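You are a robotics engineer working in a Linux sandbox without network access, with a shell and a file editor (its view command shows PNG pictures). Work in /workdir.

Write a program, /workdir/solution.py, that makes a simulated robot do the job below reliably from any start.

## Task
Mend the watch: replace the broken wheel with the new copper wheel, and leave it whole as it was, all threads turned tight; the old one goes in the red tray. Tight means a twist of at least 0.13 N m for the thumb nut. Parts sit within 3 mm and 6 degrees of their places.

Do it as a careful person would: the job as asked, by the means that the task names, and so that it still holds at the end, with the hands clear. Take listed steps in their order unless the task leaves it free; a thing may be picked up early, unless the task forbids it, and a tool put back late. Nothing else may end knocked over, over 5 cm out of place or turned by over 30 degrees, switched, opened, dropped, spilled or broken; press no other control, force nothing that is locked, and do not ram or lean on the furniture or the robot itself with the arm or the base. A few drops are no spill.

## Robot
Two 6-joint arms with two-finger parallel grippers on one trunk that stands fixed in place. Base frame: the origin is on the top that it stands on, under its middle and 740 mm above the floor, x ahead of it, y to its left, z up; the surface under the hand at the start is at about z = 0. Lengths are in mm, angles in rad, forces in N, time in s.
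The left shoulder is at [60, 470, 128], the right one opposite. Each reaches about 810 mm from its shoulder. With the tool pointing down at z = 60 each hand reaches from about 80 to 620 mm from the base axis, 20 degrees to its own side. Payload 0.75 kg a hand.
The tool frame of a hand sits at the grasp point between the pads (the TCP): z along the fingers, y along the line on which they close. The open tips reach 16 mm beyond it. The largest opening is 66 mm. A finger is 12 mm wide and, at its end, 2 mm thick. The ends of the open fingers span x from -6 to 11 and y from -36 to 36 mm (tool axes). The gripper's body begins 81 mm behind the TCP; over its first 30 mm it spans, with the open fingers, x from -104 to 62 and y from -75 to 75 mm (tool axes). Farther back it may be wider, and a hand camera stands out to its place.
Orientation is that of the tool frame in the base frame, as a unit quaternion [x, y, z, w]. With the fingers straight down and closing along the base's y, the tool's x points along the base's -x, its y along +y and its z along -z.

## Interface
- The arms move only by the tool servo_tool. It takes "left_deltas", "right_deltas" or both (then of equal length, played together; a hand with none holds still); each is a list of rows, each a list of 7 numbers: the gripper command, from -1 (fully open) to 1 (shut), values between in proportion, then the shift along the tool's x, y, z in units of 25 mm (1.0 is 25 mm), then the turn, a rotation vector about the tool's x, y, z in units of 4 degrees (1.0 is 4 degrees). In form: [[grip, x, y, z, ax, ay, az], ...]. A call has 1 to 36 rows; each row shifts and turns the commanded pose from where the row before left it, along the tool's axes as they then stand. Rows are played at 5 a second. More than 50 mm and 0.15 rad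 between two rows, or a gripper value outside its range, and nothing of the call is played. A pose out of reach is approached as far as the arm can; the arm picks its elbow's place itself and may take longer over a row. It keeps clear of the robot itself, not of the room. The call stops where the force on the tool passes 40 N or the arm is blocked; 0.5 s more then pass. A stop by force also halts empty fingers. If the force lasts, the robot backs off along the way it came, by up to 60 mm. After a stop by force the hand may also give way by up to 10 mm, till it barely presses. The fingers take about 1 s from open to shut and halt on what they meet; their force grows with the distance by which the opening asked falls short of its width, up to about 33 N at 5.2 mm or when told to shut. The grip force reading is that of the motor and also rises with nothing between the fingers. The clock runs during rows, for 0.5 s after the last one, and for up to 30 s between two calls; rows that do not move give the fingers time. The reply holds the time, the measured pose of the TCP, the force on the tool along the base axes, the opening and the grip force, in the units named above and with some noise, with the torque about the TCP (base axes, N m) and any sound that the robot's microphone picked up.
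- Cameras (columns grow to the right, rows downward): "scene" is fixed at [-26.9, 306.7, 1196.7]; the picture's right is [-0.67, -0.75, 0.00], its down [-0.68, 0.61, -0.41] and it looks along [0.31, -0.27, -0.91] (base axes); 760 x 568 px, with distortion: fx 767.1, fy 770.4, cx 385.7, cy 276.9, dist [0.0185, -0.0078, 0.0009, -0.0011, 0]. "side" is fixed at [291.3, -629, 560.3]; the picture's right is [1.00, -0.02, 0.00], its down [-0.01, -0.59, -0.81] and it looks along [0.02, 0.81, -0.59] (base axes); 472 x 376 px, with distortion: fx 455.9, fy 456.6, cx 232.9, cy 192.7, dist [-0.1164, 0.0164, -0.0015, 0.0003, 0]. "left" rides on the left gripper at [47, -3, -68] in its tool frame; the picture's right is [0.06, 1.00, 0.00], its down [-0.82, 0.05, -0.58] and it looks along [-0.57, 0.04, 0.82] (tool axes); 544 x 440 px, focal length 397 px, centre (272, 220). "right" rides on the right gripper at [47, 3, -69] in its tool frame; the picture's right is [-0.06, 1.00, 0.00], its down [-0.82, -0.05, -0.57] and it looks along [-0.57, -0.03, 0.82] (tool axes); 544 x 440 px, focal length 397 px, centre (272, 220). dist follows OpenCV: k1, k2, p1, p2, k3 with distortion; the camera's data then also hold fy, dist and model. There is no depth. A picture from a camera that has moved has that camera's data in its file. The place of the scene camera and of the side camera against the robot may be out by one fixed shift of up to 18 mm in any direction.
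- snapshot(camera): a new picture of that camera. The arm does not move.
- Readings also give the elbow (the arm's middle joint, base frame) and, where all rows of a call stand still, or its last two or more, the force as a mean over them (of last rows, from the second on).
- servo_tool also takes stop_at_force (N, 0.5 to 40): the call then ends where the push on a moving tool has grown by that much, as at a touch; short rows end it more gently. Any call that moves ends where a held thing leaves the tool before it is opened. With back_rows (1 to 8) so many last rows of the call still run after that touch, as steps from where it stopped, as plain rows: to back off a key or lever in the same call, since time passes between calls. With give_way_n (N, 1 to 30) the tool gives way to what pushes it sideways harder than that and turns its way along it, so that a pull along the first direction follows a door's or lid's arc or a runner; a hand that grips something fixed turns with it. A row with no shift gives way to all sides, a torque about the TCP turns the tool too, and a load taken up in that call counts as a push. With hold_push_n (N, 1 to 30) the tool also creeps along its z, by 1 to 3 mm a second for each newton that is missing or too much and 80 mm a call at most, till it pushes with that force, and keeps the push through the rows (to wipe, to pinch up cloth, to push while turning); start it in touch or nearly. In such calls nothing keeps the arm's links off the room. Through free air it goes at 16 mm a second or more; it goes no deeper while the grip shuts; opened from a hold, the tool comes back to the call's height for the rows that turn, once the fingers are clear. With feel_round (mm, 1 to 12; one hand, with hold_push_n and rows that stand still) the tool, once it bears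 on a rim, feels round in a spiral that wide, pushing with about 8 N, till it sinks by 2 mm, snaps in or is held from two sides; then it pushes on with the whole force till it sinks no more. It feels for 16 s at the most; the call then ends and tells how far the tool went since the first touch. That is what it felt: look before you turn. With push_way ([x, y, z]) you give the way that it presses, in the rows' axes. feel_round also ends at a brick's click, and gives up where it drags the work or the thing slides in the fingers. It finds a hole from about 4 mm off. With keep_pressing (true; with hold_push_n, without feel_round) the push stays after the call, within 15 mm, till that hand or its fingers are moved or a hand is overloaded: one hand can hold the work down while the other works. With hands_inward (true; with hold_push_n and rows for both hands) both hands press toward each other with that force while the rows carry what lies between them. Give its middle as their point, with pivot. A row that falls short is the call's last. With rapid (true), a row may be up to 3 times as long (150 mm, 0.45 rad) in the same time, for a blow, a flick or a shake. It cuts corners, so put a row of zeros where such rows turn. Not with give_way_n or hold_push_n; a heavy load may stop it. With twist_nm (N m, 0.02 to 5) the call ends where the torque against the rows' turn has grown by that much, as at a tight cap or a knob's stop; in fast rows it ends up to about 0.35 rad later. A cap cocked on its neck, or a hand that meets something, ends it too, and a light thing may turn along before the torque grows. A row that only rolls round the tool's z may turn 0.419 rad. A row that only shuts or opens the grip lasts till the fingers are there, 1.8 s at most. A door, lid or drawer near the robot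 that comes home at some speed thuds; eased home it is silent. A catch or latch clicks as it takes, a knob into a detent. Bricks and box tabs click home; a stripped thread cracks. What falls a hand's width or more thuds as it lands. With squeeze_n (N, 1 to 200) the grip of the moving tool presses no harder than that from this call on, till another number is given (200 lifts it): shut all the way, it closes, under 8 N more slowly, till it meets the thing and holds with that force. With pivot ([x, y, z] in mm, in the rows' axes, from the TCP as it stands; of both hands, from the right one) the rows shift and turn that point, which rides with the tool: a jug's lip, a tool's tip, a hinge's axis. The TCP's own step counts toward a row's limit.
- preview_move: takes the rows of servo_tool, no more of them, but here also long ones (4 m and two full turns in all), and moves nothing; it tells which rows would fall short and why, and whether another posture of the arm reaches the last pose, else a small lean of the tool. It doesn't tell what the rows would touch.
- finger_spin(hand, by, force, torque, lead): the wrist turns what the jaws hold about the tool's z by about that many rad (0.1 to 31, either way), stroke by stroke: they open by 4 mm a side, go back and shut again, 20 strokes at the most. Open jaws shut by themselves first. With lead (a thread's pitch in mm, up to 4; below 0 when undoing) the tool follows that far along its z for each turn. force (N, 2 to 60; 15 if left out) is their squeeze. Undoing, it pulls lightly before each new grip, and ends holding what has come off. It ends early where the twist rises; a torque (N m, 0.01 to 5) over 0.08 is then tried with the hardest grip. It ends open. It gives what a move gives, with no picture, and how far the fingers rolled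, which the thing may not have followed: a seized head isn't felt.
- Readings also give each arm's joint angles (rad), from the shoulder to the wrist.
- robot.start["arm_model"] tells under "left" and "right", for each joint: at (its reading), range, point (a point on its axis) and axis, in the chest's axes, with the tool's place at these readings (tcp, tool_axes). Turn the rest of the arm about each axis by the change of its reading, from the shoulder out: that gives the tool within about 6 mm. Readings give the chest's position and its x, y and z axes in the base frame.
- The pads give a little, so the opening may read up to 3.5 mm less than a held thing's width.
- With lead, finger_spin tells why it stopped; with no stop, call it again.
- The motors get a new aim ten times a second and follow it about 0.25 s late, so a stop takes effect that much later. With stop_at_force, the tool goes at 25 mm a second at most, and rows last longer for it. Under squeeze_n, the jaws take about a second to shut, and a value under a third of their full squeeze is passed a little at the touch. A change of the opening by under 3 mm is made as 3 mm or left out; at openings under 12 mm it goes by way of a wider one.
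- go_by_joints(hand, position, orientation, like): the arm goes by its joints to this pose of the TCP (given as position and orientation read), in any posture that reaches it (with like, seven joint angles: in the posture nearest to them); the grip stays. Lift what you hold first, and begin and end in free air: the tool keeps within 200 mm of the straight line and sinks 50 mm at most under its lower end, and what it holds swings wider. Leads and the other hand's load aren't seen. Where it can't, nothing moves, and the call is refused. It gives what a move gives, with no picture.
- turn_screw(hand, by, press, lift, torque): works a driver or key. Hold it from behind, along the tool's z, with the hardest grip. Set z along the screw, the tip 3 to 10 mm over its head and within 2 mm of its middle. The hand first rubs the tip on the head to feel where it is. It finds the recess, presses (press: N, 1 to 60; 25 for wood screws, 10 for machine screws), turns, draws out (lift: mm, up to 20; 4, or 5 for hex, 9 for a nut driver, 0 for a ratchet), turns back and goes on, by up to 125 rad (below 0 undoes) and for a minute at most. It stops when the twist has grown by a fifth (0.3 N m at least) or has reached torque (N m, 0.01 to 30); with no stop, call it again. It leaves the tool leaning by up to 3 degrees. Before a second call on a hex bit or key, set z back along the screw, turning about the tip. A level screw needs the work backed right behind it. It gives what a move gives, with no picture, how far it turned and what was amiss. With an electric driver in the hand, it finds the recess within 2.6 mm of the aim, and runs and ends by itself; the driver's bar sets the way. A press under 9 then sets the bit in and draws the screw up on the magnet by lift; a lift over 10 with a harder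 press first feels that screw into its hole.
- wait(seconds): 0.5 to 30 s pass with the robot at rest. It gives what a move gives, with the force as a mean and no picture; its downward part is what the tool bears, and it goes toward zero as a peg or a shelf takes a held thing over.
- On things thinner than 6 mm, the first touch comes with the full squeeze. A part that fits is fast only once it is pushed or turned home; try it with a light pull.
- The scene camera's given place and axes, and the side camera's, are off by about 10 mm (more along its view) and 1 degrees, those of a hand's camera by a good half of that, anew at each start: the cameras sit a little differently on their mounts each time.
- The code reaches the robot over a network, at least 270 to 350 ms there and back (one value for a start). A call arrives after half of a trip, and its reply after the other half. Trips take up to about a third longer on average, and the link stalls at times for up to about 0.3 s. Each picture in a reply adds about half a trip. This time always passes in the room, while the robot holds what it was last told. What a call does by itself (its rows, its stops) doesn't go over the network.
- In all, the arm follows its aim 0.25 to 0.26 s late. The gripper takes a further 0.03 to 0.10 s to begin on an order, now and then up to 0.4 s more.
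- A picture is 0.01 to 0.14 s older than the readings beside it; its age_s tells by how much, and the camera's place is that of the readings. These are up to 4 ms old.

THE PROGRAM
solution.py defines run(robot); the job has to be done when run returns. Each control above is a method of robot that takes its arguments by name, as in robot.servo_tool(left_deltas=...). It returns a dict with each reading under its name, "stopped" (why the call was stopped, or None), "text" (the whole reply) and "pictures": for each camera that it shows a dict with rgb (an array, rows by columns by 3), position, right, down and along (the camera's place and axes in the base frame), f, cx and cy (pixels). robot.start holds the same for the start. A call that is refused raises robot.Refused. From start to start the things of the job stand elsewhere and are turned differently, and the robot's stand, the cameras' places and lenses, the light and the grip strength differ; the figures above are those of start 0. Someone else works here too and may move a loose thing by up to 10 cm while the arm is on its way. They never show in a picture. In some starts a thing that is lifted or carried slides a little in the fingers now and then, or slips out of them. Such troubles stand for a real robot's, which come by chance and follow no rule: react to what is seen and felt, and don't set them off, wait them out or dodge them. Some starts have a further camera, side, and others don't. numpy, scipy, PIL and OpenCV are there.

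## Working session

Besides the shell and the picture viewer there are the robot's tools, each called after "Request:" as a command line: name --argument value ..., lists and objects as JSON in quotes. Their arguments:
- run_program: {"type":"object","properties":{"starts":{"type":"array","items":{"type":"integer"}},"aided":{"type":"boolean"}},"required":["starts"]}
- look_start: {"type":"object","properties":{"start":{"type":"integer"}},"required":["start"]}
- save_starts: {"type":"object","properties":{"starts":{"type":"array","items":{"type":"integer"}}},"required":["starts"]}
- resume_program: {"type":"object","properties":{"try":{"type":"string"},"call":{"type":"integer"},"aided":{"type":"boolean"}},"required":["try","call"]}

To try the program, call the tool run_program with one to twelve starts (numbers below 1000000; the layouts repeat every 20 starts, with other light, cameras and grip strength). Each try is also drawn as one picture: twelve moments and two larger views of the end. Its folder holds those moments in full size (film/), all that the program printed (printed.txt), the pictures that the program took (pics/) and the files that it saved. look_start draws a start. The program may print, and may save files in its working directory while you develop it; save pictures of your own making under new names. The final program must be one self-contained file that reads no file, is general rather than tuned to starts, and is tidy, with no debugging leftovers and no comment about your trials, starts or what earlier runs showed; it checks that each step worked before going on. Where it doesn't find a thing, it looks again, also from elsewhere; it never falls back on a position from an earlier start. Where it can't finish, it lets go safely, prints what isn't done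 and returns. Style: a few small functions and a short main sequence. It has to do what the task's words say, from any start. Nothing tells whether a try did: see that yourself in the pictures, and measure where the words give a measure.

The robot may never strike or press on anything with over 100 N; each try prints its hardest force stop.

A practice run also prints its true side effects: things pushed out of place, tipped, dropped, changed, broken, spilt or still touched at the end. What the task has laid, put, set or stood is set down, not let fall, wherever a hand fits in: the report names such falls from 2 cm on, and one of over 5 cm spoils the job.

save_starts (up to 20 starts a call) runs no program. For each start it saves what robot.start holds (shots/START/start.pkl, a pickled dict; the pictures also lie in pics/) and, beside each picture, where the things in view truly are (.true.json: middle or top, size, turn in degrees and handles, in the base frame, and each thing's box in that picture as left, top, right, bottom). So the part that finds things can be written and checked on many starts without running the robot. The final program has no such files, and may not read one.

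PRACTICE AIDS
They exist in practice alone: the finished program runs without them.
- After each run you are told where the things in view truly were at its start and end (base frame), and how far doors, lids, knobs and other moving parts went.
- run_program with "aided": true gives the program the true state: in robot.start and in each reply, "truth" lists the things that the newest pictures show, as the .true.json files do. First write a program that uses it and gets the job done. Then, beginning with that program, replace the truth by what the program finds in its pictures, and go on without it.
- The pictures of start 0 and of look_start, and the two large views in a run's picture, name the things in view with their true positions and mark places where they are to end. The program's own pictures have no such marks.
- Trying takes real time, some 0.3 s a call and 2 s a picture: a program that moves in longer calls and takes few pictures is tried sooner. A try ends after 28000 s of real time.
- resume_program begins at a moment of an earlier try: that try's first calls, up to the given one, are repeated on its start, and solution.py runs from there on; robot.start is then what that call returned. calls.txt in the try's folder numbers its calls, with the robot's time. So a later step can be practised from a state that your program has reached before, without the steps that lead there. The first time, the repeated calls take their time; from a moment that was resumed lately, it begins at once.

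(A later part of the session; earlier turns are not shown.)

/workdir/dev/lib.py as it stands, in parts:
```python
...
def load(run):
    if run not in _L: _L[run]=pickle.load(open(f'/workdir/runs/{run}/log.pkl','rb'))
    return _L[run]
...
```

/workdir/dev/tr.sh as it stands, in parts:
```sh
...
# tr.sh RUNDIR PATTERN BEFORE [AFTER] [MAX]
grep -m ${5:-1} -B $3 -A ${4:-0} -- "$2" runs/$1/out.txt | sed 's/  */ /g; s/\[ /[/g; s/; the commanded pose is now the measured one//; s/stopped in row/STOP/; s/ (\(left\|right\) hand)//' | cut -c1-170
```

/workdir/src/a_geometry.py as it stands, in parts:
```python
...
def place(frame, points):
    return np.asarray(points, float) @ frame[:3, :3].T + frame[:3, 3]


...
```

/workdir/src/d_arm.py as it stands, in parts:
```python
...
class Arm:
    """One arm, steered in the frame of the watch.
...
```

```bash
cd /workdir; sed 's/  */ /g; s/\[ /[/g; s/; the commanded pose is now the measured one//; s/stopped in row/STOP/; s/ (\(left\|right\) hand)//' runs/017_start4/out.txt | awk '/STEP 1 /,/STEP 5 /' | cut -c1-150 | head -170
```

```text
=== STEP 1 take_off cap at call 28 cpu 2
> take_off cap
 > take cap
 > locate cap 
 #28 r t57 go<use [-68.6 -528.9 191.4] y-1 l0.6 c [-1. -0. 3.] F [6. 0. 2.] Tz 0.0 o 66.1 
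 #29 l t61 go<travel [1. 0.5 100.3] y-0 l0.3 c [2. -2. 8.] F [-8. 10. -2.] Tz -0.02 o 30.1 
 #30 l t62 go<travel [1.7 -0.5 98. ] y0 l0.3 c [2. -1. 5.] F [0. 0. 2.] Tz 0.01 o 30.1 
 #31 PIC left observe<hover<close_in
 sight True fits 1 best 0.94/272 moved [0. 0.1 -0.2] [-0. 0. 0.]
 find cap True fits 1 best 0.96/77 [-0.2 -0.1 62.2] h-0.0 l0.1 TRUE [0. 0. 62.] h0 tilt0
 > grasp left cap
 #32 l t67 glide<settle [1.7 0.7 78. ] y0 l0.4 c [2. -2. 11.] F [-5. 6. -3.] Tz 0.02 o 30.1 
 #33 l t70 glide<settle [2.3 -1.2 65. ] y0 l0.2 c [2. -1. 10.] F [2. -1. -0.] Tz 0.01 o 30.1 
 #34 l t71 set_fingers<grasp [2.4 -0.9 65.1] y0 l0.2 c [2. -1. 10.] F [0. -1. -0.] Tz 0.04 o 14.8 
 #35 l t74 glide<lift [2. -1. 73.4] y0 l0.5 c [2. -2. 13.] F [6. -7. 0.] Tz 0.01 o 14.8 heard: pop
 > set_down left [-104. 156. 0.]
 #36 l t76 go<rise [0.4 0.8 88.2] y0 l1.6 c [3. -3. 20.] F [-0. 1. -5.] Tz 0.03 o 14.8 
 #37 l t79 go<travel [-102.2 154.2 99.1] y-1 l0.3 c [2. 0. 6.] F [4. -6. 0.] Tz 0.03 o 14.8 
 #38 l t80 go<travel [-100.9 153.5 35.6] y-1 l1.0 c [2. -1. -2.] F [1. -1. 4.] Tz 0.03 o 14.8 
 #39 PIC left observe<set_down<park
 > gauge left 
 = gauge fits 1 best 1.00/54 held [2.3 0. 3.6 0. -0.2 0.1] at [-103.2 153.5 31.9] h-0.7 l1.1
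 #40 l t85 glide<set_down [-101.4 156.9 12.5] y-1 l0.3 c [2. -4. 5.] F [-4. 4. -2.] Tz 0.0 o 14.8 
 #41 l t88 glide<set_down [-101.2 156.5 3.9] y-1 l0.3 c [2. -4. 2.] F [-3. 6. 0.] Tz 0.06 o 14.8 
 > release left
 #42 l t89 release<set_down [-101.3 156.5 3.9] y-1 l0.3 c [3. -4. 6.] F [2. -2. -3.] Tz 0.03 o 14.8 
 #43 l t91 set_fingers<release [-101.3 156.6 4.1] y-1 l0.3 c [3. -4. 6.] F [0. 0. 0.] Tz 0.02 o 28.8 
 #44 l t94 glide<release [-100.6 155.6 29.2] y-1 l0.7 c [2. -2. 3.] F [2. -2. 0.] Tz 0.0 o 28.8 
=== STEP 2 take_off minute hand at call 45 cpu 3
> take_off minute hand
 > take minute hand
 > locate minute hand 
 #45 l t96 go<rise [-102.4 156.9 93.7] y-1 l0.2 c [3. -3. 10.] F [1. 1. -6.] Tz 0.01 o 32.8 
 #46 l t99 go<travel [-2.4 1.1 99. ] y-0 l0.2 c [2. -3. 7.] F [-8. 12. -2.] Tz -0.01 o 32.8 
 #47 l t100 go<travel [-1.2 -0.3 97.3] y-0 l0.4 c [1. -2. 4.] F [-1. 1. 2.] Tz -0.01 o 32.8 
 #48 PIC left observe<hover<close_in
 sight True fits 1 best 0.96/281 moved [-0.1 0.2 0.3] [-0. -0. 0.]
 find minute hand True fits 1 best 0.95/114 [0.5 0. 49.9] h-0.1 l0.6 TRUE [0. 0. 51.] h0 tilt0
 > grasp left minute hand
 #49 l t105 glide<settle [1.2 0.5 62.4] y-0 l0.5 c [3. -3. 12.] F [1. -2. -0.] Tz -0.02 o 32.8 
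 #50 l t108 glide<settle [2.3 -0.5 52.5] y-0 l0.2 c [2. -2. 11.] F [2. -3. 0.] Tz 0.02 o 32.8 
 #51 l t111 glide<settle [2.3 0.4 53.4] y-0 l0.2 c [2. -3. 10.] F [-2. 2. -1.] Tz -0.01 o 32.8 
 #52 l t112 set_fingers<grasp [2.3 0.2 53.5] y-0 l0.1 c [2. -3. 10.] F [-0. 1. 0.] Tz -0.01 o 18.0 
 #53 l t116 glide<lift [1.4 0.9 69.8] y-0 l0.9 c [2. -3. 15.] F [4. -4. -1.] Tz 0.01 o 18.0 
 !! TROUBLE the minute hand does not come free
> let_go
 > set_down left [-184. 80. 0.]
 #54 l t118 go<rise [-0.6 2.5 85.4] y0 l2.2 c [3. -3. 22.] F [1. -1. -5.] Tz 0.02 o 18.0 
 #55 l t120 go<travel [-180.8 78.6 98.9] y-1 l0.3 c [0. -1. 6.] F [4. -8. 1.] Tz 0.0 o 18.0 
 #56 l t122 go<travel [-180.9 77.6 34.3] y-0 l1.1 c [1. -2. -1.] F [2. -1. 3.] Tz 0.02 o 18.0 
 #57 PIC left observe<set_down<park
 > gauge left 
 = gauge fits 1 best 0.94/101 held [1.9 -0. 3.5 0.2 -0.8 0.1] at [-182.8 77.5 30.8] h-0.4 l1.6
 #58 l t126 glide<set_down [-181.8 79. 13.4] y-0 l0.6 c [1. -3. 4.] F [1. -3. 0.] Tz 0.0 o 18.0 
 #59 l t129 glide<set_down [-182.2 79.1 2.3] y-1 l0.5 c [2. -3. 3.] F [-1. 2. 1.] Tz -0.04 o 18.0 
 > release left
 #60 l t130 release<set_down [-182. 79.2 2.2] y-1 l0.3 c [1. -4. 6.] F [1. 0. -3.] Tz -0.03 o 18.0 
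 #61 l t132 set_fingers<release [-181.9 79. 2.4] y-1 l0.4 c [1. -4. 6.] F [1. -1. -1.] Tz -0.05 o 31.0 
 #62 l t135 glide<release [-183. 79.4 25.5] y-1 l0.4 c [2. -4. 5.] F [-0. 2. -2.] Tz -0.04 o 31.0 
 #63 l t137 go<rise [-184.7 81.5 93.5] y-1 l0.6 c [3. -5. 10.] F [0. -1. -6.] Tz 0.02 o 31.0 
> take_off minute hand
 > take minute hand
 > locate minute hand 
 #64 l t139 go<travel [-196.1 76.8 97.1] y-1 l0.3 c [-1. -0. 7.] F [3. -6. -3.] Tz 0.05 o 31.0 
 #65 l t140 go<travel [-196.3 77.5 83.6] y-1 l1.0 c [-0. -2. -1.] F [0. -1. 3.] Tz 0.03 o 31.0 
 #66 PIC left observe<hover<close_in
 find minute hand True fits 1 best 0.94/113 [-184.4 79.3 -1.5] h-0.8 l1.0 TRUE [-184. 80.4 0. ] h-1 tilt0
 #67 l t142 go<rise [-197.1 79.4 93.6] y-1 l0.4 c [2. -5. 10.] F [1. -0. -5.] Tz 0.0 o 31.0 
 #68 l t143 go<travel [-184.1 80.6 99.9] y-1 l0.4 c [3. -4. 4.] F [-3. 6. -2.] Tz -0.01 o 31.0 
 #69 l t145 go<travel [-181.6 75.7 36.9] y-1 l0.8 c [1. -1. -1.] F [0. -2. 3.] Tz 0.03 o 31.0 
 #70 PIC left observe<hover<close_in
 find minute hand True fits 1 best 0.95/114 [-184.1 79. -1.4] h-0.7 l0.9 TRUE [-184. 80.4 0. ] h-1 tilt0
 > grasp left minute hand
 #71 l t149 glide<settle [-181.4 79. 15. ] y-1 l0.2 c [1. -4. 4.] F [-1. 2. -1.] Tz 0.02 o 31.0 
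 #72 l t153 glide<settle [-180.9 78.3 2.7] y-1 l0.0 c [1. -4. 4.] F [1. -1. -1.] Tz 0.0 o 31.0 
 #73 l t154 set_fingers<grasp [-180.9 78.2 2.7] y-1 l0.0 c [1. -4. 4.] F [1. -1. 0.] Tz -0.03 o 18.0 
 #74 l t157 glide<lift [-181.4 78.2 12.3] y-1 l0.1 c [2. -4. 4.] F [-1. 1. -2.] Tz -0.04 o 18.0 
 > set_down left [-184. 80. 0.]
 #75 l t158 go<travel [-183.3 82.1 22.5] y-1 l1.0 c [4. -6. 11.] F [-1. 1. -5.] Tz 0.0 o 18.0 
 #76 PIC left observe<set_down<park
 > gauge left 
 = gauge fits 1 best 0.97/102 held [3. -0. 4.1 0.6 -0.6 -0.3] at [-186.4 82.1 18.4] h-0.4 l0.3
 #77 l t162 glide<set_down [-181.5 79.6 10.5] y-1 l0.1 c [2. -4. 6.] F [2. -4. -2.] Tz -0.06 o 18.0 
 #78 l t165 glide<set_down [-181.6 79.4 2.6] y-1 l0.1 c [2. -4. 3.] F [-0. -0. 0.] Tz 0.0 o 18.0 
 #79 l t168 glide<set_down [-181.1 78. 2.6] y-1 l0.6 c [2. -2. -2.] F [-0. 3. 11.] Tz -0.03 o 18.0 
 > release left
 #80 l t170 release<set_down [-181.1 77.9 2.6] y-1 l0.7 c [1. -4. 5.] F [-0. 1. -2.] Tz -0.02 o 18.0 
 #81 l t171 set_fingers<release [-181.1 77.8 2.7] y-1 l0.7 c [1. -4. 5.] F [-1. 0. -2.] Tz -0.02 o 31.0 
 #82 l t175 glide<release [-181.2 76.8 26. ] y-1 l0.7 c [1. -3. 4.] F [-0. -1. -1.] Tz 0.03 o 31.0 
=== STEP 3 take_off hour hand at call 83 cpu 3
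> take_off hour hand
 > take hour hand
 > locate hour hand 
 #83 l t176 go<rise [-182.6 78.6 92.5] y-1 l0.4 c [2. -4. 11.] F [0. 0. -5.] Tz -0.01 o 31.0 
 #84 l t180 go<travel [-3. 4. 98.4] y-90 l0.1 c [4. -1. 7.] F [-9. 10. -3.] Tz 0.05 o 31.0 
 #85 l t182 go<travel [-2.3 3.3 95.3] y-90 l0.0 c [3. -0. 5.] F [-4. 5. 0.] Tz 0.06 o 31.0 
 #86 PIC left observe<hover<close_in
 sight True fits 1 best 0.93/280 moved [0.2 -0.5 -0.1] [0. -0. 0.]
 find hour hand True fits 1 best 0.65/78 [0.1 -0.7 39.4] h-120.1 l0.7 TRUE [0. 0.6 41. ] h-120 tilt0
 > grasp left hour hand
 #87 l t186 glide<settle [-0.9 -3.6 52. ] y-90 l0.5 c [2. -1. 11.] F [4. -6. 1.] Tz -0.04 o 31.0 
 #88 l t189 glide<settle [-0.6 -3.1 44.3] y-90 l0.1 c [2. -2. 8.] F [0. 1. 1.] Tz 0.0 o 31.0 
 #89 l t191 set_fingers<grasp [0.2 -3.1 44.2] y-90 l0.2 c [1. -2. 8.] F [1. -1. 2.] Tz -0.01 o 16.4 
 #90 l t195 glide<lift [-0. -3.3 69.7] y-90 l0.4 c [2. -2. 14.] F [8. -10. 0.] Tz 0.0 o 16.4 
 !! TROUBLE the hour hand does not come free
> let_go
 > set_down left [-172. -80. 0.]
 #91 l t196 go<rise [-0.5 -2.5 86.9] y-90 l1.3 c [2. -2. 19.] F [-1. 2. -4.] Tz -0.01 o 16.4 
 #92 l t200 go<travel [-169.9 -79.2 95. ] y-1 l0.2 c [2. -3. 11.] F [-3. 8. -4.] Tz -0.02 o 16.4 
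 #93 l t202 go<travel [-168.4 -82.3 33.9] y-1 l0.7 c [0. -1. 1.] F [1. -2. 4.] Tz 0.01 o 16.4 
 #94 PIC left observe<set_down<park
 > gauge left 
 = gauge fits 3 best 0.94/49 held [2.8 0. 4.7 -0.1 -1. 30. ] at [-171.1 -82.3 29.2] h-30.5 l1.4
 #95 l t206 glide<set_down [-170.2 -80.4 12.3] y-0 l0.1 c [2. -3. 7.] F [-2. 6. -1.] Tz -0.01 o 16.4 
 #96 l t209 glide<set_down [-169.9 -81.1 2.1] y-0 l0.2 c [2. -2. 6.] F [0. -1. 3.] Tz 0.08 o 16.4 
 #97 l t212 glide<set_down [-169.9 -82. 2.6] y-1 l0.6 c [2. -2. 1.] F [-3. 10. 4.] Tz 0.0 o 16.4 
 > release left
 #98 l t213 release<set_down [-169.8 -82.2 2.9] y-1 l0.6 c [1. -3. 7.] F [0. -1. 0.] Tz -0.01 o 16.4 
 #99 l t214 set_fingers<release [-170.1 -82.3 2.9] y-1 l0.6 c [1. -3. 7.] F [-1. 3. -1.] Tz -0.05 o 31.3 
 #100 l t218 glide<release [-170.3 -82. 19.2] y-1 l0.1 c [1. -3. 13.] F [3. -8. -2.] Tz 0.0 o 31.3 
 #101 l t220 go<rise [-171.2 -80.6 86.5] y-1 l1.0 c [2. -3. 20.] F [-0. -1. -5.] Tz 0.02 o 31.3 
> take_off hour hand
 > take hour hand
 > locate hour hand 
 #102 l t221 go<rise [-171.6 -80. 92.4] y-1 l1.4 c [1. -2. 14.] F [-2. 4. -4.] Tz -0.01 o 31.3 
 #103 l t225 go<use [-58.8 406.5 188.5] y-0 l0.5 c [3. 2. 5.] F [-5. -1. -5.] Tz 0.05 o 31.3 
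 #104 r t229 go<travel [-187.3 -83.4 100.1] y-0 l0.4 c [2. 4. 7.] F [-3. -10. -2.] Tz 0.06 o 32.0 
 #105 r t230 go<travel [-186.2 -80.3 83.3] y-0 l1.0 c [1. 1. 2.] F [0. 2. 4.] Tz 0.02 o 32.0 
 #106 PIC right observe<hover<close_in
 find hour hand True fits 1 best 0.94/113 [-172.9 -77.4 -1.4] h-30.3 l1.6 TRUE [-171.6 -82. 0. ] h-30 tilt0
 #107 r t233 go<rise [-187. -82.6 89.2] y-0 l0.2 c [1. 4. 17.] F [-0. -1. -4.] Tz -0.02 o 32.0 
 #108 r t234 go<travel [-172.3 -79.2 100.4] y-0 l0.4 c [2. 4. 7.] F [-4. -10. -3.] Tz -0.05 o 32.0 
 #109 r t236 go<travel [-170.7 -74.8 37.1] y0 l1.1 c [1. 1. 2.] F [1. 2. 4.] Tz -0.01 o 32.0 
 #110 PIC right observe<hover<close_in
 find hour hand True fits 1 best 0.94/102 [-173. -77.6 -1.5] h-30.1 l1.4 TRUE [-171.6 -82. 0. ] h-30 tilt0
 > grasp right hour hand
 #111 r t240 glide<settle [-171.8 -78.9 12.6] y0 l0.4 c [2. 5. 10.] F [-3. -7. -2.] Tz 0.01 o 32.0 
 #112 r t243 glide<settle [-169.6 -76.6 0.5] y0 l0.1 c [1. 3. 10.] F [3. 7. -1.] Tz -0.02 o 32.0 
 #113 r t246 glide<settle [-172.2 -77.4 -0.8] y0 l0.2 c [3. 4. 11.] F [-0. 2. -2.] Tz -0.06 o 32.0 
 #114 r t249 glide<settle [-170.6 -76.6 1.8] y0 l0.2 c [2. 3. 10.] F [1. 4. 0.] Tz 0.06 o 32.0 
 #115 r t250 set_fingers<grasp [-170.7 -77.3 1.7] y-0 l0.1 c [2. 4. 10.] F [-1. -1. 0.] Tz -0.03 o 16.4 
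 #116 r t253 glide<lift [-170.8 -78.5 8.2] y-0 l0.5 c [2. 4. 12.] F [0. 2. -2.] Tz -0.01 o 16.4 
 > set_down right [-172. -80. 0.]
 #117 r t255 go<travel [-171.8 -83.3 17.9] y-1 l1.4 c [4. 6. 19.] F [-0. 0. -5.] Tz 0.04 o 16.4 
 #118 PIC right observe<set_down<park
 > gauge right 
 = gauge fits 1 best 0.93/57 held [2.6 -0.1 3.2 -0.3 -1. 30.9] at [-174.4 -83.4 14.7] h-31.8 l1.5
 #119 r t258 glide<set_down [-168.9 -79.7 10.1] y-1 l0.1 c [1. 3. 10.] F [2. 6. 0.] Tz -0.04 o 16.4 
 #120 r t262 glide<set_down [-168.8 -80.2 1.6] y-1 l0.0 c [1. 4. 7.] F [-0. -3. 0.] Tz 0.02 o 16.4 
 #121 r t265 glide<set_down [-168.5 -78.6 1.6] y-1 l0.6 c [1. 2. 2.] F [-1. -2. 6.] Tz 0.04 o 16.4 
 > release right
 #122 r t266 release<set_down [-168.6 -79.4 1.8] y-1 l0.5 c [2. 4. 9.] F [-2. -3. -1.] Tz -0.03 o 16.4 
 #123 r t268 set_fingers<release [-168.6 -79.3 1.9] y-1 l0.5 c [2. 4. 9.] F [0. 2. 0.] Tz -0.02 o 31.3 
 #124 r t271 glide<release [-168.4 -80. 21.7] y-1 l0.4 c [1. 4. 12.] F [4. 6. 0.] Tz -0.01 o 31.3 
=== STEP 4 take_off thumb nut at call 125 cpu 4
> take_off thumb nut
 > take thumb nut
 > locate thumb nut 
 #125 r t273 go<rise [-169.1 -82.2 88.1] y-1 l1.3 c [1. 4. 20.] F [1. 1. -4.] Tz -0.05 o 31.3 
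 #126 r t277 go<use [-73.7 -529.1 190.4] y-1 l0.9 c [4. -0. 5.] F [-5. 0. -5.] Tz -0.04 o 31.3 
 #127 l t280 go<travel [35.2 64.3 101.1] y60 l0.5 c [3. -2. 6.] F [-8. 8. -1.] Tz 0.0 o 34.4 
 #128 l t282 go<travel [36.8 62. 82.9] y60 l0.9 c [2. -1. 1.] F [2. -1. 2.] Tz -0.03 o 34.4 
 #129 PIC left observe<hover<close_in
 sight True fits 1 best 0.87/151 moved [0.2 0.3 -0.3] [0. 0. 0.]
 find thumb nut True fits 1 best 0.82/82 [35.8 61.8 39.8] h0.0 l0.1 TRUE [36. 63. 40.] h0 tilt0
 > grasp left thumb nut
 #130 l t286 glide<settle [36.9 63.9 54. ] y60 l0.1 c [2. -1. 10.] F [3. -4. 1.] Tz -0.01 o 34.4 
 #131 l t289 glide<settle [35.9 65. 41.8] y60 l0.1 c [4. -2. 10.] F [-2. 1. -0.] Tz -0.02 o 34.4 
 #132 l t292 glide<settle [36.4 64.5 40.1] y60 l0.3 c [4. -2. 11.] F [-2. 3. -2.] Tz -0.05 o 34.4 
 #133 l t295 glide<settle [36.8 64.1 41. ] y60 l0.2 c [3. -1. 12.] F [2. -2. -1.] Tz -0.01 o 34.4 
```

```bash
cd /workdir; f() { sed 's/  */ /g; s/\[ /[/g; s/; the commanded pose is now the measured one//; s/stopped in row/STOP/; s/ (\(left\|right\) hand)//' runs/$1/out.txt; }; f 017_start4 | awk '/STEP 4 /,/STEP 5 /' | cut -c1-150 | tail -n +16 | head -50; f 017_start4 | awk '/STEP 11 /,/STEP 15 /' | cut -c1-170 | head -120
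```

```text
 #133 l t295 glide<settle [36.8 64.1 41. ] y60 l0.2 c [3. -1. 12.] F [2. -2. -1.] Tz -0.01 o 34.4 
 #134 l t298 glide<settle [37.6 64.3 41.6] y60 l0.0 c [3. -1. 11.] F [2. -2. -2.] Tz 0.01 o 34.4 
 #135 l t301 glide<settle [37.2 64.6 42. ] y60 l0.1 c [3. -2. 11.] F [2. -2. -1.] Tz 0.02 o 34.4 
 #136 l t302 set_fingers<grasp [37.5 64.9 42.3] y60 l0.1 c [3. -2. 11.] F [-1. 2. -1.] Tz -0.02 o 19.8 
 > unscrew left thumb nut
 #137 l t306 roll<regrip [37.5 64.8 42.6] y146 l0.1 c [3. -2. 11.] F [-0. 0. -1.] Tz 0.01 o 32.8 
 #138 l t307 regrip<stroke [36. 63.2 42.9] y145 l0.1 c [3. -2. 11.] F [1. -1. -1.] Tz 0.02 o 32.8 
 #139 l t312 roll<stroke [35.8 63.4 43.9] y122 l0.2 c [3. -2. 11.] F [-4. 2. -0.] Tz -0.04 o 19.6 
 #140 l t317 roll<regrip [36.4 62.4 44.2] y145 l0.1 c [3. -1. 11.] F [2. -1. -0.] Tz 0.01 o 32.8 
 #141 l t318 regrip<stroke [36.5 62.4 44.2] y145 l0.1 c [2. -1. 10.] F [2. -2. -0.] Tz 0.02 o 32.8 
 #142 l t322 roll<stroke [36. 62.6 45.2] y122 l0.1 c [3. -1. 10.] F [4. -3. 1.] Tz -0.06 o 19.3 
 #143 l t327 roll<regrip [35.5 62.4 45.5] y145 l0.1 c [3. -1. 10.] F [0. -0. -0.] Tz 0.0 o 33.3 
 #144 l t328 regrip<stroke [35.6 62.3 45.5] y145 l0.1 c [4. -1. 10.] F [1. -0. 0.] Tz 0.06 o 33.3 
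 #145 l t333 roll<stroke [36.2 62.5 46.3] y122 l0.1 c [3. -1. 10.] F [-1. 1. 1.] Tz -0.05 o 19.4 
 #146 l t338 roll<regrip [36.1 62.1 46.5] y145 l0.1 c [3. -1. 10.] F [1. -1. 0.] Tz 0.04 o 33.5 
 #147 l t339 regrip<stroke [36.3 62.1 46.5] y145 l0.1 c [3. -1. 9.] F [2. -2. 0.] Tz 0.01 o 33.5 
 #148 l t344 roll<stroke [36.4 62.1 47.4] y122 l0.2 c [3. -1. 9.] F [3. -2. 2.] Tz -0.04 o 19.8 
 #149 l t348 roll<regrip [36.4 61.5 47.5] y145 l0.3 c [3. -0. 9.] F [-0. 0. -1.] Tz 0.0 o 32.8 
 #150 l t349 regrip<stroke [36.2 61.7 47.5] y145 l0.2 c [3. 0. 8.] F [3. -2. 1.] Tz -0.01 o 32.8 
 #151 l t354 roll<stroke [36.4 62. 47.9] y122 l0.2 c [3. -0. 9.] F [4. -4. 1.] Tz 0.0 o 19.6 
 #152 l t359 roll<regrip [36.2 62. 47.5] y145 l0.3 c [3. -0. 9.] F [-0. 0. -1.] Tz -0.03 o 32.8 
 #153 l t360 regrip<stroke [36.2 62.1 47.6] y145 l0.2 c [3. -0. 9.] F [0. 0. 0.] Tz 0.0 o 32.8 
 #154 l t364 roll<stroke [36.2 62.3 48.4] y122 l0.3 c [3. -0. 9.] F [2. -1. -1.] Tz -0.05 o 19.3 
 #155 l t369 roll<regrip [35.9 62.7 48.6] y145 l0.1 c [3. -1. 9.] F [-3. 2. -0.] Tz -0.02 o 33.3 
 #156 l t370 regrip<stroke [35.8 62.8 48.6] y145 l0.1 c [3. -1. 9.] F [0. 0. 0.] Tz -0.03 o 33.3 
 #157 l t375 roll<stroke [36. 62.7 49.2] y122 l0.1 c [3. -1. 10.] F [1. -1. -0.] Tz -0.04 o 19.4 
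 #158 l t378 glide<lift [35.8 62.9 52.9] y122 l0.0 c [3. -2. 12.] F [2. -1. -2.] Tz 0.02 o 19.4 
 #159 l t381 glide<lift [35.9 62.5 58.3] y122 l0.1 c [3. -1. 13.] F [5. -5. -0.] Tz -0.01 o 19.4 
 > set_down left [-148. 160. 0.]
 #160 l t383 go<rise [34.5 63.9 88.4] y122 l1.2 c [3. -2. 20.] F [1. 0. -5.] Tz -0.01 o 19.4 
 #161 l t387 go<travel [-145.7 158.7 99.8] y-0 l0.3 c [0. -0. 5.] F [4. -6. 1.] Tz -0.01 o 19.4 
 #162 l t389 go<travel [-144.2 157.4 34.3] y-0 l1.1 c [-0. -1. -0.] F [1. -1. 3.] Tz -0.01 o 19.4 
 #163 PIC left observe<set_down<park
 > gauge left 
 = gauge fits 1 best 0.76/58 held [0.5 0.1 3.7 -0. -0. 122.1] at [-144.6 157.4 30.7] h-122.4 l1.2
 #164 l t393 glide<set_down [-147.2 159.1 12.7] y-1 l0.7 c [3. -3. 5.] F [1. -2. -2.] Tz -0.01 o 19.4 
 #165 l t396 glide<set_down [-146.8 159.2 3.5] y-1 l0.4 c [2. -3. 2.] F [0. -1. 6.] Tz -0.03 o 19.4 
 > release left
 #166 l t398 release<set_down [-147. 159.8 3.5] y-1 l0.2 c [3. -4. 6.] F [1. -2. -4.] Tz 0.05 o 19.4 
 #167 l t399 set_fingers<release [-146.4 158.7 4.6] y-1 l0.6 c [3. -3. 5.] F [3. -5. -3.] Tz -0.03 o 33.5 
 #168 l t403 glide<release [-146.2 158.1 30.7] y-1 l1.4 c [3. -2. 2.] F [-1. -0. 0.] Tz 0.08 o 33.5 
=== STEP 5 take_off thumb nut at call 169 cpu 4
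=== STEP 11 put_on thumb nut at call 453 cpu 9
> put_on thumb nut
 > take thumb nut left
 > locate thumb nut left
 #453 l t1114 go<rise [3.4 63.4 90.4] y-0 l1.3 c [0. -2. 19.] F [-1. 0. -4.] Tz -0.03 o 34.7 
 #454 l t1117 go<travel [-158.2 158.7 99.4] y-0 l0.2 c [-2. 0. 6.] F [4. -6. 0.] Tz 0.02 o 34.7 
 #455 l t1118 go<travel [-157.9 158.5 83.7] y-1 l1.1 c [-2. -0. 2.] F [1. -1. 4.] Tz -0.05 o 34.7 
 #456 PIC left observe<hover<close_in
 find thumb nut True fits 1 best 0.94/94 [-147.1 160.9 0.8] h-122.7 l0.2 TRUE [-147. 161. 0.] h80 tilt0
 #457 l t1120 go<rise [-158.3 160.2 95.4] y-1 l1.1 c [1. -2. 10.] F [-1. 0. -4.] Tz -0.01 o 34.7 
 #458 l t1122 go<travel [-145.5 162.2 99.8] y-1 l1.0 c [1. -2. 6.] F [-4. 6. -2.] Tz 0.04 o 34.7 
 #459 l t1123 go<travel [-142.4 158.1 37.5] y-1 l1.1 c [-1. 1. 2.] F [0. -1. 4.] Tz 0.03 o 34.7 
 #460 PIC left observe<hover<close_in
 find thumb nut True fits 1 best 0.85/85 [-147.1 160.8 0.8] h-122.7 l0.2 TRUE [-147. 161. 0.] h80 tilt0
 > grasp left thumb nut
 #461 l t1128 glide<settle [-143.6 159.7 16.4] y-1 l0.3 c [1. -1. 7.] F [2. -4. -2.] Tz 0.0 o 34.7 
 #462 l t1131 glide<settle [-144.3 159.7 5. ] y-1 l0.3 c [1. -1. 6.] F [0. -0. -3.] Tz -0.03 o 34.7 
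 #463 l t1132 set_fingers<grasp [-144.1 159.8 5.2] y-1 l0.3 c [1. -1. 6.] F [3. -4. -0.] Tz 0.04 o 19.4 
 #464 l t1136 glide<lift [-143.6 158.5 16.8] y-1 l0.8 c [1. -0. 4.] F [1. -1. 0.] Tz 0.0 o 19.4 
 #465 PIC left observe<put_on<attempt
 > gauge left 
 = gauge fits 1 best 0.77/57 held [2.8 0.2 4.7 -0.1 0.1 121.8] at [-146.4 158.6 12. ] h-122.6 l0.7
 > insert left 
 #466 l t1138 go<rise [-145.1 161.2 94.1] y-1 l0.5 c [2. -3. 11.] F [0. 0. -6.] Tz 0.01 o 19.4 
 #467 l t1141 go<travel [34.8 64.4 100.9] y59 l0.4 c [3. 0. 8.] F [-8. 6. -3.] Tz 0.01 o 19.4 
 #468 l t1142 go<travel [37.2 62.3 76.8] y59 l0.7 c [1. 2. 3.] F [1. -1. 3.] Tz -0.01 o 19.4 
 #469 l t1146 glide<insert [36.7 63.9 58.8] y60 l0.0 c [1. 0. 12.] F [6. -6. 0.] Tz -0.02 o 19.4 
 #470 PIC left observe<insert<put_on
 > gauge left 
 = gauge fits 2 best 0.70/54 held [3.2 0.1 6.8 -0.1 0.1 121.8] at [35. 61.2 52. ] h-62.0 l0.1
 sight True fits 1 best 0.95/125 moved [-0.2 0.8 0.4] [-0. -0.1 0.2]
 #471 l t1149 glide<settle [36.4 65.6 58.2] y60 l0.2 c [2. -1. 13.] F [-5. 5. -3.] Tz -0.02 o 19.4 
 #472 l t1152 glide<settle [37.8 64.1 61.6] y60 l0.2 c [1. 1. 11.] F [5. -5. 2.] Tz -0.01 o 19.4 
 #473 l t1155 glide<settle [37.8 64.7 61.4] y60 l0.1 c [1. 0. 12.] F [-2. 2. -1.] Tz 0.0 o 19.4 
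 > lower left 4.0
 #474 l t1158 glide<lower [37.5 65.6 53.3] y60 l0.3 c [1. -1. 7.] F [-1. 1. 4.] Tz 0.03 o 19.4 
 = lower True 
 > release left
 #475 l t1160 release<put_on [37.5 65.6 53.3] y60 l0.2 c [1. -0. 12.] F [2. -2. -2.] Tz 0.01 o 19.4 
 #476 l t1161 set_fingers<release [37.4 65.6 53.4] y60 l0.2 c [1. -0. 12.] F [3. -2. -0.] Tz -0.02 o 33.5 
 #477 l t1164 glide<release [36.7 66.3 73.8] y60 l0.4 c [1. -1. 13.] F [-1. 1. -2.] Tz 0.02 o 33.5 
 > check left thumb nut 
 #478 l t1166 go<travel [36.8 66.3 74. ] y60 l0.4 c [2. -1. 11.] F [-1. 1. 0.] Tz 0.0 o 33.5 
 #479 PIC left observe<hover<check
 sight True fits 1 best 0.85/131 moved [-0.2 -0.3 -0. ] [0. -0. 0.1]
 = check fits 2 best 0.85/131 [35.6 62.8 46.1] h-62.0 l0.1 TRUE [36. 62. 46.] h136 tilt0
=== STEP 12 tighten thumb nut at call 480 cpu 9
> tighten thumb nut
 > locate thumb nut
 #480 l t1168 go<rise [34.7 67.9 88.7] y60 l1.2 c [2. -1. 21.] F [1. -0. -5.] Tz 0.02 o 33.5 
 #481 l t1170 go<travel [28.2 52.9 120. ] y60 l0.7 c [1. -1. 16.] F [-3. 2. -4.] Tz -0.04 o 33.5 
 #482 PIC left observe<hover<close_in
 sight True fits 1 best 0.93/198 moved [-0.4 0.4 -0. ] [0. 0. -0.]
 find thumb nut True fits 1 best 0.96/96 [35.4 62.7 46.3] h-62.0 l0.1 TRUE [36. 62. 46.] h136 tilt0
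 #483 l t1172 go<travel [36.6 64. 97.5] y60 l0.4 c [0. 1. 12.] F [7. -7. 2.] Tz 0.03 o 33.5 
 #484 l t1173 go<travel [37.9 63.2 86.2] y60 l0.8 c [-0. 1. 3.] F [2. -1. 3.] Tz -0.01 o 33.5 
 #485 PIC left observe<hover<close_in
 sight True fits 1 best 0.86/136 moved [-0.3 -0.1 -0.8] [0.1 0. -0.1]
 find thumb nut True fits 1 best 0.89/89 [35.4 62.8 46.2] h-62.0 l0.2 TRUE [36. 62. 46.] h136 tilt0
 > grasp left thumb nut
 #486 l t1177 glide<settle [36.5 65.7 61. ] y60 l0.2 c [1. -1. 12.] F [-4. 4. -3.] Tz -0.01 o 33.5 
 #487 l t1180 glide<settle [37.1 64.3 48.9] y60 l0.1 c [1. -0. 12.] F [3. -2. -0.] Tz 0.0 o 33.5 
 #488 l t1182 set_fingers<grasp [37. 64.3 49. ] y60 l0.1 c [1. -0. 12.] F [3. -4. 0.] Tz -0.03 o 19.4 
 #489 l t1185 roll<regrip [37.4 64.1 48.7] y122 l0.2 c [1. 0. 13.] F [4. -3. -0.] Tz -0.05 o 33.5 
 #490 l t1186 regrip<stroke [36.9 64.4 48.8] y123 l0.1 c [-0. -1. 13.] F [-1. 0. -1.] Tz -0.04 o 33.5 
 #491 l t1191 roll<stroke [35.2 63.4 48.2] y145 l0.0 c [1. -0. 12.] F [2. -2. 1.] Tz 0.02 o 19.4 
 #492 l t1196 roll<regrip [35.7 62.8 48.5] y122 l0.2 c [1. 0. 12.] F [6. -6. 1.] Tz 0.01 o 33.5 
 #493 l t1197 regrip<stroke [35.7 62.9 48.5] y122 l0.2 c [1. 0. 12.] F [3. -4. -1.] Tz -0.05 o 33.5 
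 #494 l t1202 roll<stroke [34.7 63.2 47.8] y145 l0.0 c [2. -0. 12.] F [-3. 3. -0.] Tz -0.02 o 19.6 
 #495 l t1206 roll<regrip [35.5 62.9 48.8] y122 l0.1 c [1. 0. 11.] F [-4. 3. -0.] Tz 0.0 o 32.6 
 #496 l t1207 regrip<stroke [35.5 62.8 48.8] y122 l0.2 c [2. -0. 10.] F [1. -1. 1.] Tz -0.03 o 32.6 
 #497 l t1212 roll<stroke [35.9 63. 48.2] y145 l0.2 c [1. -0. 9.] F [3. -2. 1.] Tz 0.01 o 19.6 
 #498 l t1216 roll<regrip [36.4 63.1 48.3] y122 l0.4 c [1. -1. 9.] F [-1. 1. -0.] Tz -0.03 o 32.8 
 #499 l t1217 regrip<stroke [36.4 62.5 48.2] y122 l0.4 c [1. -0. 8.] F [-1. 2. -1.] Tz -0.05 o 32.8 
 #500 l t1223 roll<stroke [37.5 62.3 47.2] y145 l0.6 c [-0. -0. 8.] F [-0. 1. 0.] Tz 0.05 o 19.1 
 #501 l t1228 roll<regrip [36.5 62.8 46.9] y122 l0.4 c [1. -1. 9.] F [-0. 0. 0.] Tz 0.03 o 33.1 
 #502 l t1229 regrip<stroke [36.7 62.4 46.8] y123 l0.5 c [0. -1. 8.] F [1. -1. 2.] Tz 0.0 o 33.1 
 #503 l t1234 roll<stroke [36.8 62.6 46.2] y145 l0.5 c [-0. -1. 7.] F [-1. 1. 2.] Tz -0.01 o 19.3 
 #504 l t1238 roll<regrip [36. 61.8 45.2] y122 l0.5 c [1. -0. 8.] F [1. -1. 1.] Tz 0.0 o 33.3 
 #505 l t1240 regrip<stroke [36. 61.7 45. ] y123 l0.5 c [1. 0. 8.] F [-0. 1. 1.] Tz 0.03 o 33.3 
 #506 l t1244 roll<stroke [36.6 62.7 44.1] y145 l0.5 c [0. -1. 8.] F [3. -2. 3.] Tz 0.0 o 19.4 
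 #507 l t1249 roll<regrip [36.2 62.2 43.6] y122 l0.5 c [1. -0. 9.] F [-2. 2. 1.] Tz 0.0 o 33.5 
 #508 l t1250 regrip<stroke [36.2 62.2 43.6] y123 l0.5 c [0. -0. 9.] F [-2. 2. 0.] Tz -0.02 o 33.5 
 #509 l t1255 roll<stroke [35.7 63. 43.1] y-25 l0.3 c [1. -1. 9.] F [2. -1. 0.] Tz -0.15 o 19.8 STOP 16: the torque grew by the amount asked
 #510 l t1256 tighten<attempt [34.6 63.7 43.1] y-24 l0.2 c [2. -1. 12.] F [2. -3. -8.] Tz 0.01 o 19.8 
 #511 l t1259 roll<regrip [34.6 64.3 43.2] y-45 l0.4 c [2. -2. 12.] F [0. 0. -5.] Tz -0.09 o 32.8 
 #512 l t1260 regrip<tighten [35.7 63.2 46.4] y-45 l0.5 c [2. -2. 9.] F [-2. 1. -4.] Tz 0.03 o 32.8 
 #513 l t1261 set_fingers<tighten [35.8 62.8 46.9] y-45 l0.6 c [2. -2. 8.] F [0. 0. 0.] Tz 0.05 o 19.6 
 #514 l t1263 roll<tighten [36. 61.7 49.6] y-49 l0.8 c [2. -1. 6.] F [2. -2. -2.] Tz -0.03 o 0.0 STOP 5: the held thing left the tool
 !! TROUBLE the thumb nut slipped out of the fingers
> let_go
 #515 l t1265 set_fingers<let_go [36.6 61.6 49.3] y-49 l1.0 c [-1. 0. 0.] F [5. -4. 2.] Tz 0.03 o 32.9 
 #516 l t1268 glide<let_go [38.5 61.5 79.6] y-49 l2.1 c [-1. -0. 2.] F [4. -3. 0.] Tz 0.0 o 32.9 
 #517 l t1270 go<rise [37.6 63.9 97.1] y-49 l1.9 c [1. -2. 11.] F [1. 0. -5.] Tz -0.03 o 32.9 
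 #518 l t1271 anchor<rise [38.2 65. 97.6] y-49 l2.0 c [-0. -1. 10.] F [3. -2. 0.] Tz -0.03 o 32.9 
> tighten thumb nut
 > locate thumb nut
 #519 l t1275 go<travel [28.9 54. 101.3] y60 l0.5 c [1. -4. 7.] F [-1. 3. 0.] Tz -0.02 o 32.9 
 #520 l t1276 go<travel [30.7 51.7 85.5] y60 l1.0 c [-0. -2. 3.] F [1. -1. 4.] Tz -0.05 o 32.9 
 #521 PIC left observe<hover<close_in
 sight True fits 1 best 0.92/202 moved [-0. -0.4 0.6] [-0.1 -0.1 0. ]
 find thumb nut False fits 4 best 0.52/22 [36.3 61.4 0. ] h-3.9 l0.0 TRUE [36. 62. 40.] h129 tilt0
 #522 l t1278 go<rise [28.5 54. 90.4] y60 l0.6 c [2. -2. 18.] F [-2. 2. -4.] Tz 0.0 o 32.9 
 #523 l t1282 go<use [-59.8 406.3 189.6] y-0 l0.5 c [-0. 2. 5.] F [8. -0. 2.] Tz 0.01 o 32.9 
 #524 PIC scene overviews<guesses<locate
 #525 l t1285 go<travel [-211. 214. 189.3] y-0 l0.2 c [1. -4. 5.] F [-1. 4. -3.] Tz -0.01 o 32.9 
 #526 PIC left overviews<guesses<locate
 #527 l t1288 go<use [-63.8 407.8 188.3] y-0 l0.3 c [4. 1. 6.] F [-6. -1. -3.] Tz 0.02 o 32.9 
 #528 r t1291 go<travel [-218.3 -328.7 186.8] y-1 l0.7 c [4. 1. 7.] F [-2. -4. -3.] Tz 0.01 o 26.8 
 #529 PIC right overviews<guesses<locate
 #530 r t1294 go<use [-75.9 -527.1 188.6] y-1 l0.9 c [8. -2. 7.] F [-6. 0. -3.] Tz -0.03 o 26.8 
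 #531 l t1297 go<travel [-211.8 11.6 192.3] y-0 l0.2 c [1. -2. 7.] F [-2. 8. -5.] Tz 0.01 o 32.9 
 #532 PIC left overviews<guesses<locate
 !! TROUBLE a part lies out of reach
> let_go
> tighten thumb nut
 > locate thumb nut
 !! TROUBLE a part lies out of reach
> let_go
> tighten thumb nut
```

```bash
cd /workdir/dev; cat > t11.py <<'E'
from lib import *
class R: pass
d=load('017_start6'); r=R(); r.start=d['start']
for side in ('left','right'):
    a=Arm(r,side)
    print(a.zero); print(a.pivots); print(a.axes); print(a.tool_at_zero[:3,3]); print(np.array(r.start['arm_model'][side]['range']))
    print('in tool', place(inv(a.tool_at_zero), a.pivots[3:]))
E
python3 t11.py; cd ..; f() { sed 's/  */ /g; s/\[ /[/g; s/; the commanded pose is now the measured one//; s/stopped in row/STOP/; s/ (\(left\|right\) hand)//' runs/$1/out.txt; }; f 017_start6 | awk '/STEP 6 /,/STEP 7 /' | cut -c1-150 | head -50; ls runs/017_start6; cat runs/017_start6/calls.txt | head -5
```

```text
[ 0.89  0.18  1.38 -0.    1.6   0.88]
[[ 60.  469.9  80. ]
 [ 60.  469.9 128. ]
 [130.1 383.6 412.9]
 [256.2 228.4 416.7]
 [319.3 150.8 418.6]
 [318.5 152.  313.9]]
[[ 0.    0.   -1.  ]
 [ 0.78  0.63  0.  ]
 [ 0.78  0.63  0.  ]
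 [-0.63  0.78 -0.02]
 [ 0.78  0.63  0.  ]
 [ 0.01 -0.01  1.  ]]
[317.8 153.2 218.9]
[[-3.05  3.05]
 [-1.82  1.22]
 [ 0.    0.  ]
 [ 0.03  3.11]
 [-3.05  3.05]
 [-1.83  2.2 ]
 [-3.05  3.05]]
in tool [[  63.34   77.27 -196.45]
 [  -0.1    -0.01 -199.72]
 [  -0.03   -0.06  -95.01]]
[-0.9   0.23  1.3  -0.    1.63 -0.89]
[[  60.  -470.1   80. ]
 [  60.  -470.1  128. ]
 [ 138.5 -371.8  406.8]
 [ 263.2 -215.6  414.6]
 [ 325.6 -137.5  418.5]
 [ 324.6 -138.8  313.8]]
[[-0.   -0.   -1.  ]
 [-0.78  0.62  0.  ]
 [-0.78  0.62  0.  ]
 [-0.62 -0.78 -0.04]
 [-0.78  0.62  0.  ]
 [ 0.01  0.01  1.  ]]
[ 323.7 -140.   218.8]
[[-3.05  3.05]
 [-1.82  1.22]
 [ 0.    0.  ]
 [ 0.03  3.11]
 [-3.05  3.05]
 [-1.83  2.2 ]
 [-3.05  3.05]]
in tool [[  62.51  -77.79 -194.31]
 [  -0.1     0.06 -199.72]
 [  -0.04    0.04  -95.01]]
=== STEP 6 take_off thumb nut at call 206 cpu 5
> take_off thumb nut
 > take thumb nut
 > locate thumb nut 
 #206 l t498 go<rise [-220.3 1.8 91.6] y-2 l0.3 c [1. -9. 17.] F [0. -1. -5.] Tz 0.01 o 33.5 
 #207 l t501 go<travel [31.6 -56.4 98.2] y-60 l0.2 c [-0. -3. 9.] F [-6. 9. -2.] Tz 0.03 o 33.5 
 #208 l t503 go<travel [34.3 -60. 74.4] y-60 l0.3 c [1. -4. 12.] F [4. -6. 2.] Tz 0.03 o 33.5 
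 #209 PIC left observe<hover<close_in
 sight True fits 1 best 0.87/174 moved [0.1 1.2 -1. ] [-0. 0.1 0.6]
 find thumb nut True fits 1 best 0.93/93 [35.7 -61.9 40.1] h-0.0 l0.2 TRUE [36.1 -63.1 40. ] h0 tilt0
 > grasp left thumb nut
 #210 l t507 glide<settle [35.4 -64.8 53.6] y-61 l0.2 c [2. -2. 14.] F [4. -7. 1.] Tz -0.02 o 33.5 
 #211 l t510 glide<settle [35.2 -63.4 38.1] y-60 l0.5 c [2. -4. 16.] F [9. -13. 6.] Tz 0.06 o 33.5 
 #212 l t513 glide<settle [36.3 -64.2 38.2] y-61 l0.4 c [1. -3. 16.] F [11. -15. 4.] Tz -0.07 o 33.5 
 #213 l t515 glide<settle [35.2 -62.8 38.3] y-60 l0.6 c [3. -4. 17.] F [8. -12. 3.] Tz 0.0 o 33.5 
 #214 l t518 glide<settle [35.3 -62.6 38.6] y-60 l0.9 c [3. -4. 16.] F [-6. 7. -4.] Tz 0.01 o 33.5 
 #215 l t521 glide<settle [36.1 -63.5 40.4] y-60 l0.4 c [2. -4. 16.] F [-2. 2. -1.] Tz 0.03 o 33.5 
 #216 l t524 glide<settle [36.4 -63.4 38.2] y-60 l0.6 c [2. -3. 18.] F [11. -14. 3.] Tz -0.05 o 33.5 
 #217 l t527 glide<settle [36.7 -63.9 38.2] y-60 l0.3 c [2. -3. 19.] F [14. -16. 1.] Tz 0.07 o 33.5 
 #218 l t528 set_fingers<grasp [36.9 -64.1 45.1] y-60 l0.1 c [2. -3. 12.] F [-10. 13. -1.] Tz -0.01 o 19.8 
 > unscrew left thumb nut
 #219 l t531 roll<regrip [34.8 -64.8 38.3] y143 l0.4 c [4. -2. 19.] F [2. -3. -2.] Tz 0.0 o 32.8 
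 #220 l t532 regrip<stroke [35.8 -63.3 38.7] y143 l0.6 c [4. -2. 22.] F [3. -7. -2.] Tz 0.03 o 32.8 
 #221 l t537 roll<stroke [37.2 -61.4 42.3] y121 l0.7 c [2. -4. 19.] F [-3. 3. -6.] Tz 0.0 o 19.4 
 #222 l t541 roll<regrip [37.3 -61.4 43.4] y143 l0.6 c [2. -4. 18.] F [-4. 6. -3.] Tz 0.02 o 33.4 
 #223 l t542 regrip<stroke [37.4 -61.8 45.3] y143 l0.5 c [1. -4. 17.] F [-5. 7. -2.] Tz 0.03 o 33.4 
 #224 l t547 roll<stroke [36.7 -62.2 42.2] y120 l0.5 c [2. -4. 21.] F [10. -11. -2.] Tz -0.04 o 19.2 
 #225 l t551 roll<regrip [37.7 -63.2 52.1] y143 l0.2 c [1. -3. 11.] F [-2. 4. 0.] Tz 0.0 o 33.3 
 #226 l t552 regrip<stroke [36.2 -61.4 38.3] y143 l0.6 c [1. -4. 20.] F [12. -16. 3.] Tz 0.01 o 33.3 
 #227 l t557 roll<stroke [35.5 -61.5 41.6] y121 l0.6 c [2. -4. 17.] F [-12. 16. -8.] Tz -0.03 o 19.4 
 #228 l t562 roll<regrip [36.3 -62.5 45.8] y143 l0.1 c [1. -3. 13.] F [3. -4. 1.] Tz 0.01 o 33.4 
 #229 l t563 regrip<stroke [35.2 -60.8 38.8] y143 l0.7 c [2. -5. 20.] F [5. -5. -1.] Tz 0.01 o 33.4 
 #230 l t567 roll<stroke [35.2 -60.8 40.8] y120 l0.7 c [2. -5. 19.] F [-8. 10. -7.] Tz -0.02 o 19.5 
 #231 l t572 roll<regrip [35. -61.4 40.5] y143 l0.5 c [2. -4. 19.] F [0. -1. -1.] Tz -0.02 o 33.5 
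 #232 l t573 regrip<stroke [36.3 -63.5 53.9] y143 l0.5 c [2. -3. 10.] F [-11. 14. -2.] Tz 0.04 o 33.5 
 #233 l t578 roll<stroke [35.7 -63.2 51.9] y121 l0.1 c [2. -3. 13.] F [10. -13. 6.] Tz -0.03 o 0.0 
 !! TROUBLE the fingers missed the thumb nut
> let_go
 #234 l t579 set_fingers<let_go [46.5 -56. 52.1] y122 l0.4 c [-9. -10. 13.] F [11. -13. 4.] Tz 0.0 o 32.6 
 #235 l t583 glide<let_go [45.6 -55.8 77.8] y122 l0.9 c [2. -2. 9.] F [-1. 1. 1.] Tz 0.04 o 33.0 
 #236 l t584 go<rise [36. -42.9 71.2] y121 l2.8 c [1. -2. 23.] F [8. -12. -1.] Tz 0.0 o 33.0 
> take_off thumb nut
 > take thumb nut
 > locate thumb nut 
 #237 l t585 go<rise [31.1 -35.9 82.7] y121 l4.1 c [2. -4. 27.] F [1. -2. -4.] Tz 0.0 o 33.0 
 #238 l t591 go<travel [27.4 -45.3 118.7] y-60 l0.5 c [-0. -3. 16.] F [-4. 4. -4.] Tz 0.01 o 33.0 
 #239 PIC left observe<hover<close_in
 sight True fits 1 best 0.93/228 moved [0.5 0.2 0.5] [-0.1 -0.1 0.1]
 find thumb nut True fits 4 best 0.47/47 [45.9 -105.4 45.1] h-0.0 l0.1 TRUE [36. -63. 43.] h-92 tilt0
 #240 l t595 go<travel [19.6 -65.3 89. ] y-1 l0.4 c [2. -3. 9.] F [2. -4. 3.] Tz -0.04 o 33.0 
calls.txt
film
film.png
log.pkl
out.txt
pics
printed.txt
solution.py
1 0.9 s go_by_joints
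2 2.0 s go_by_joints
3 4.6 s servo_tool
4 7.5 s servo_tool
5 7.8 s snapshot
```

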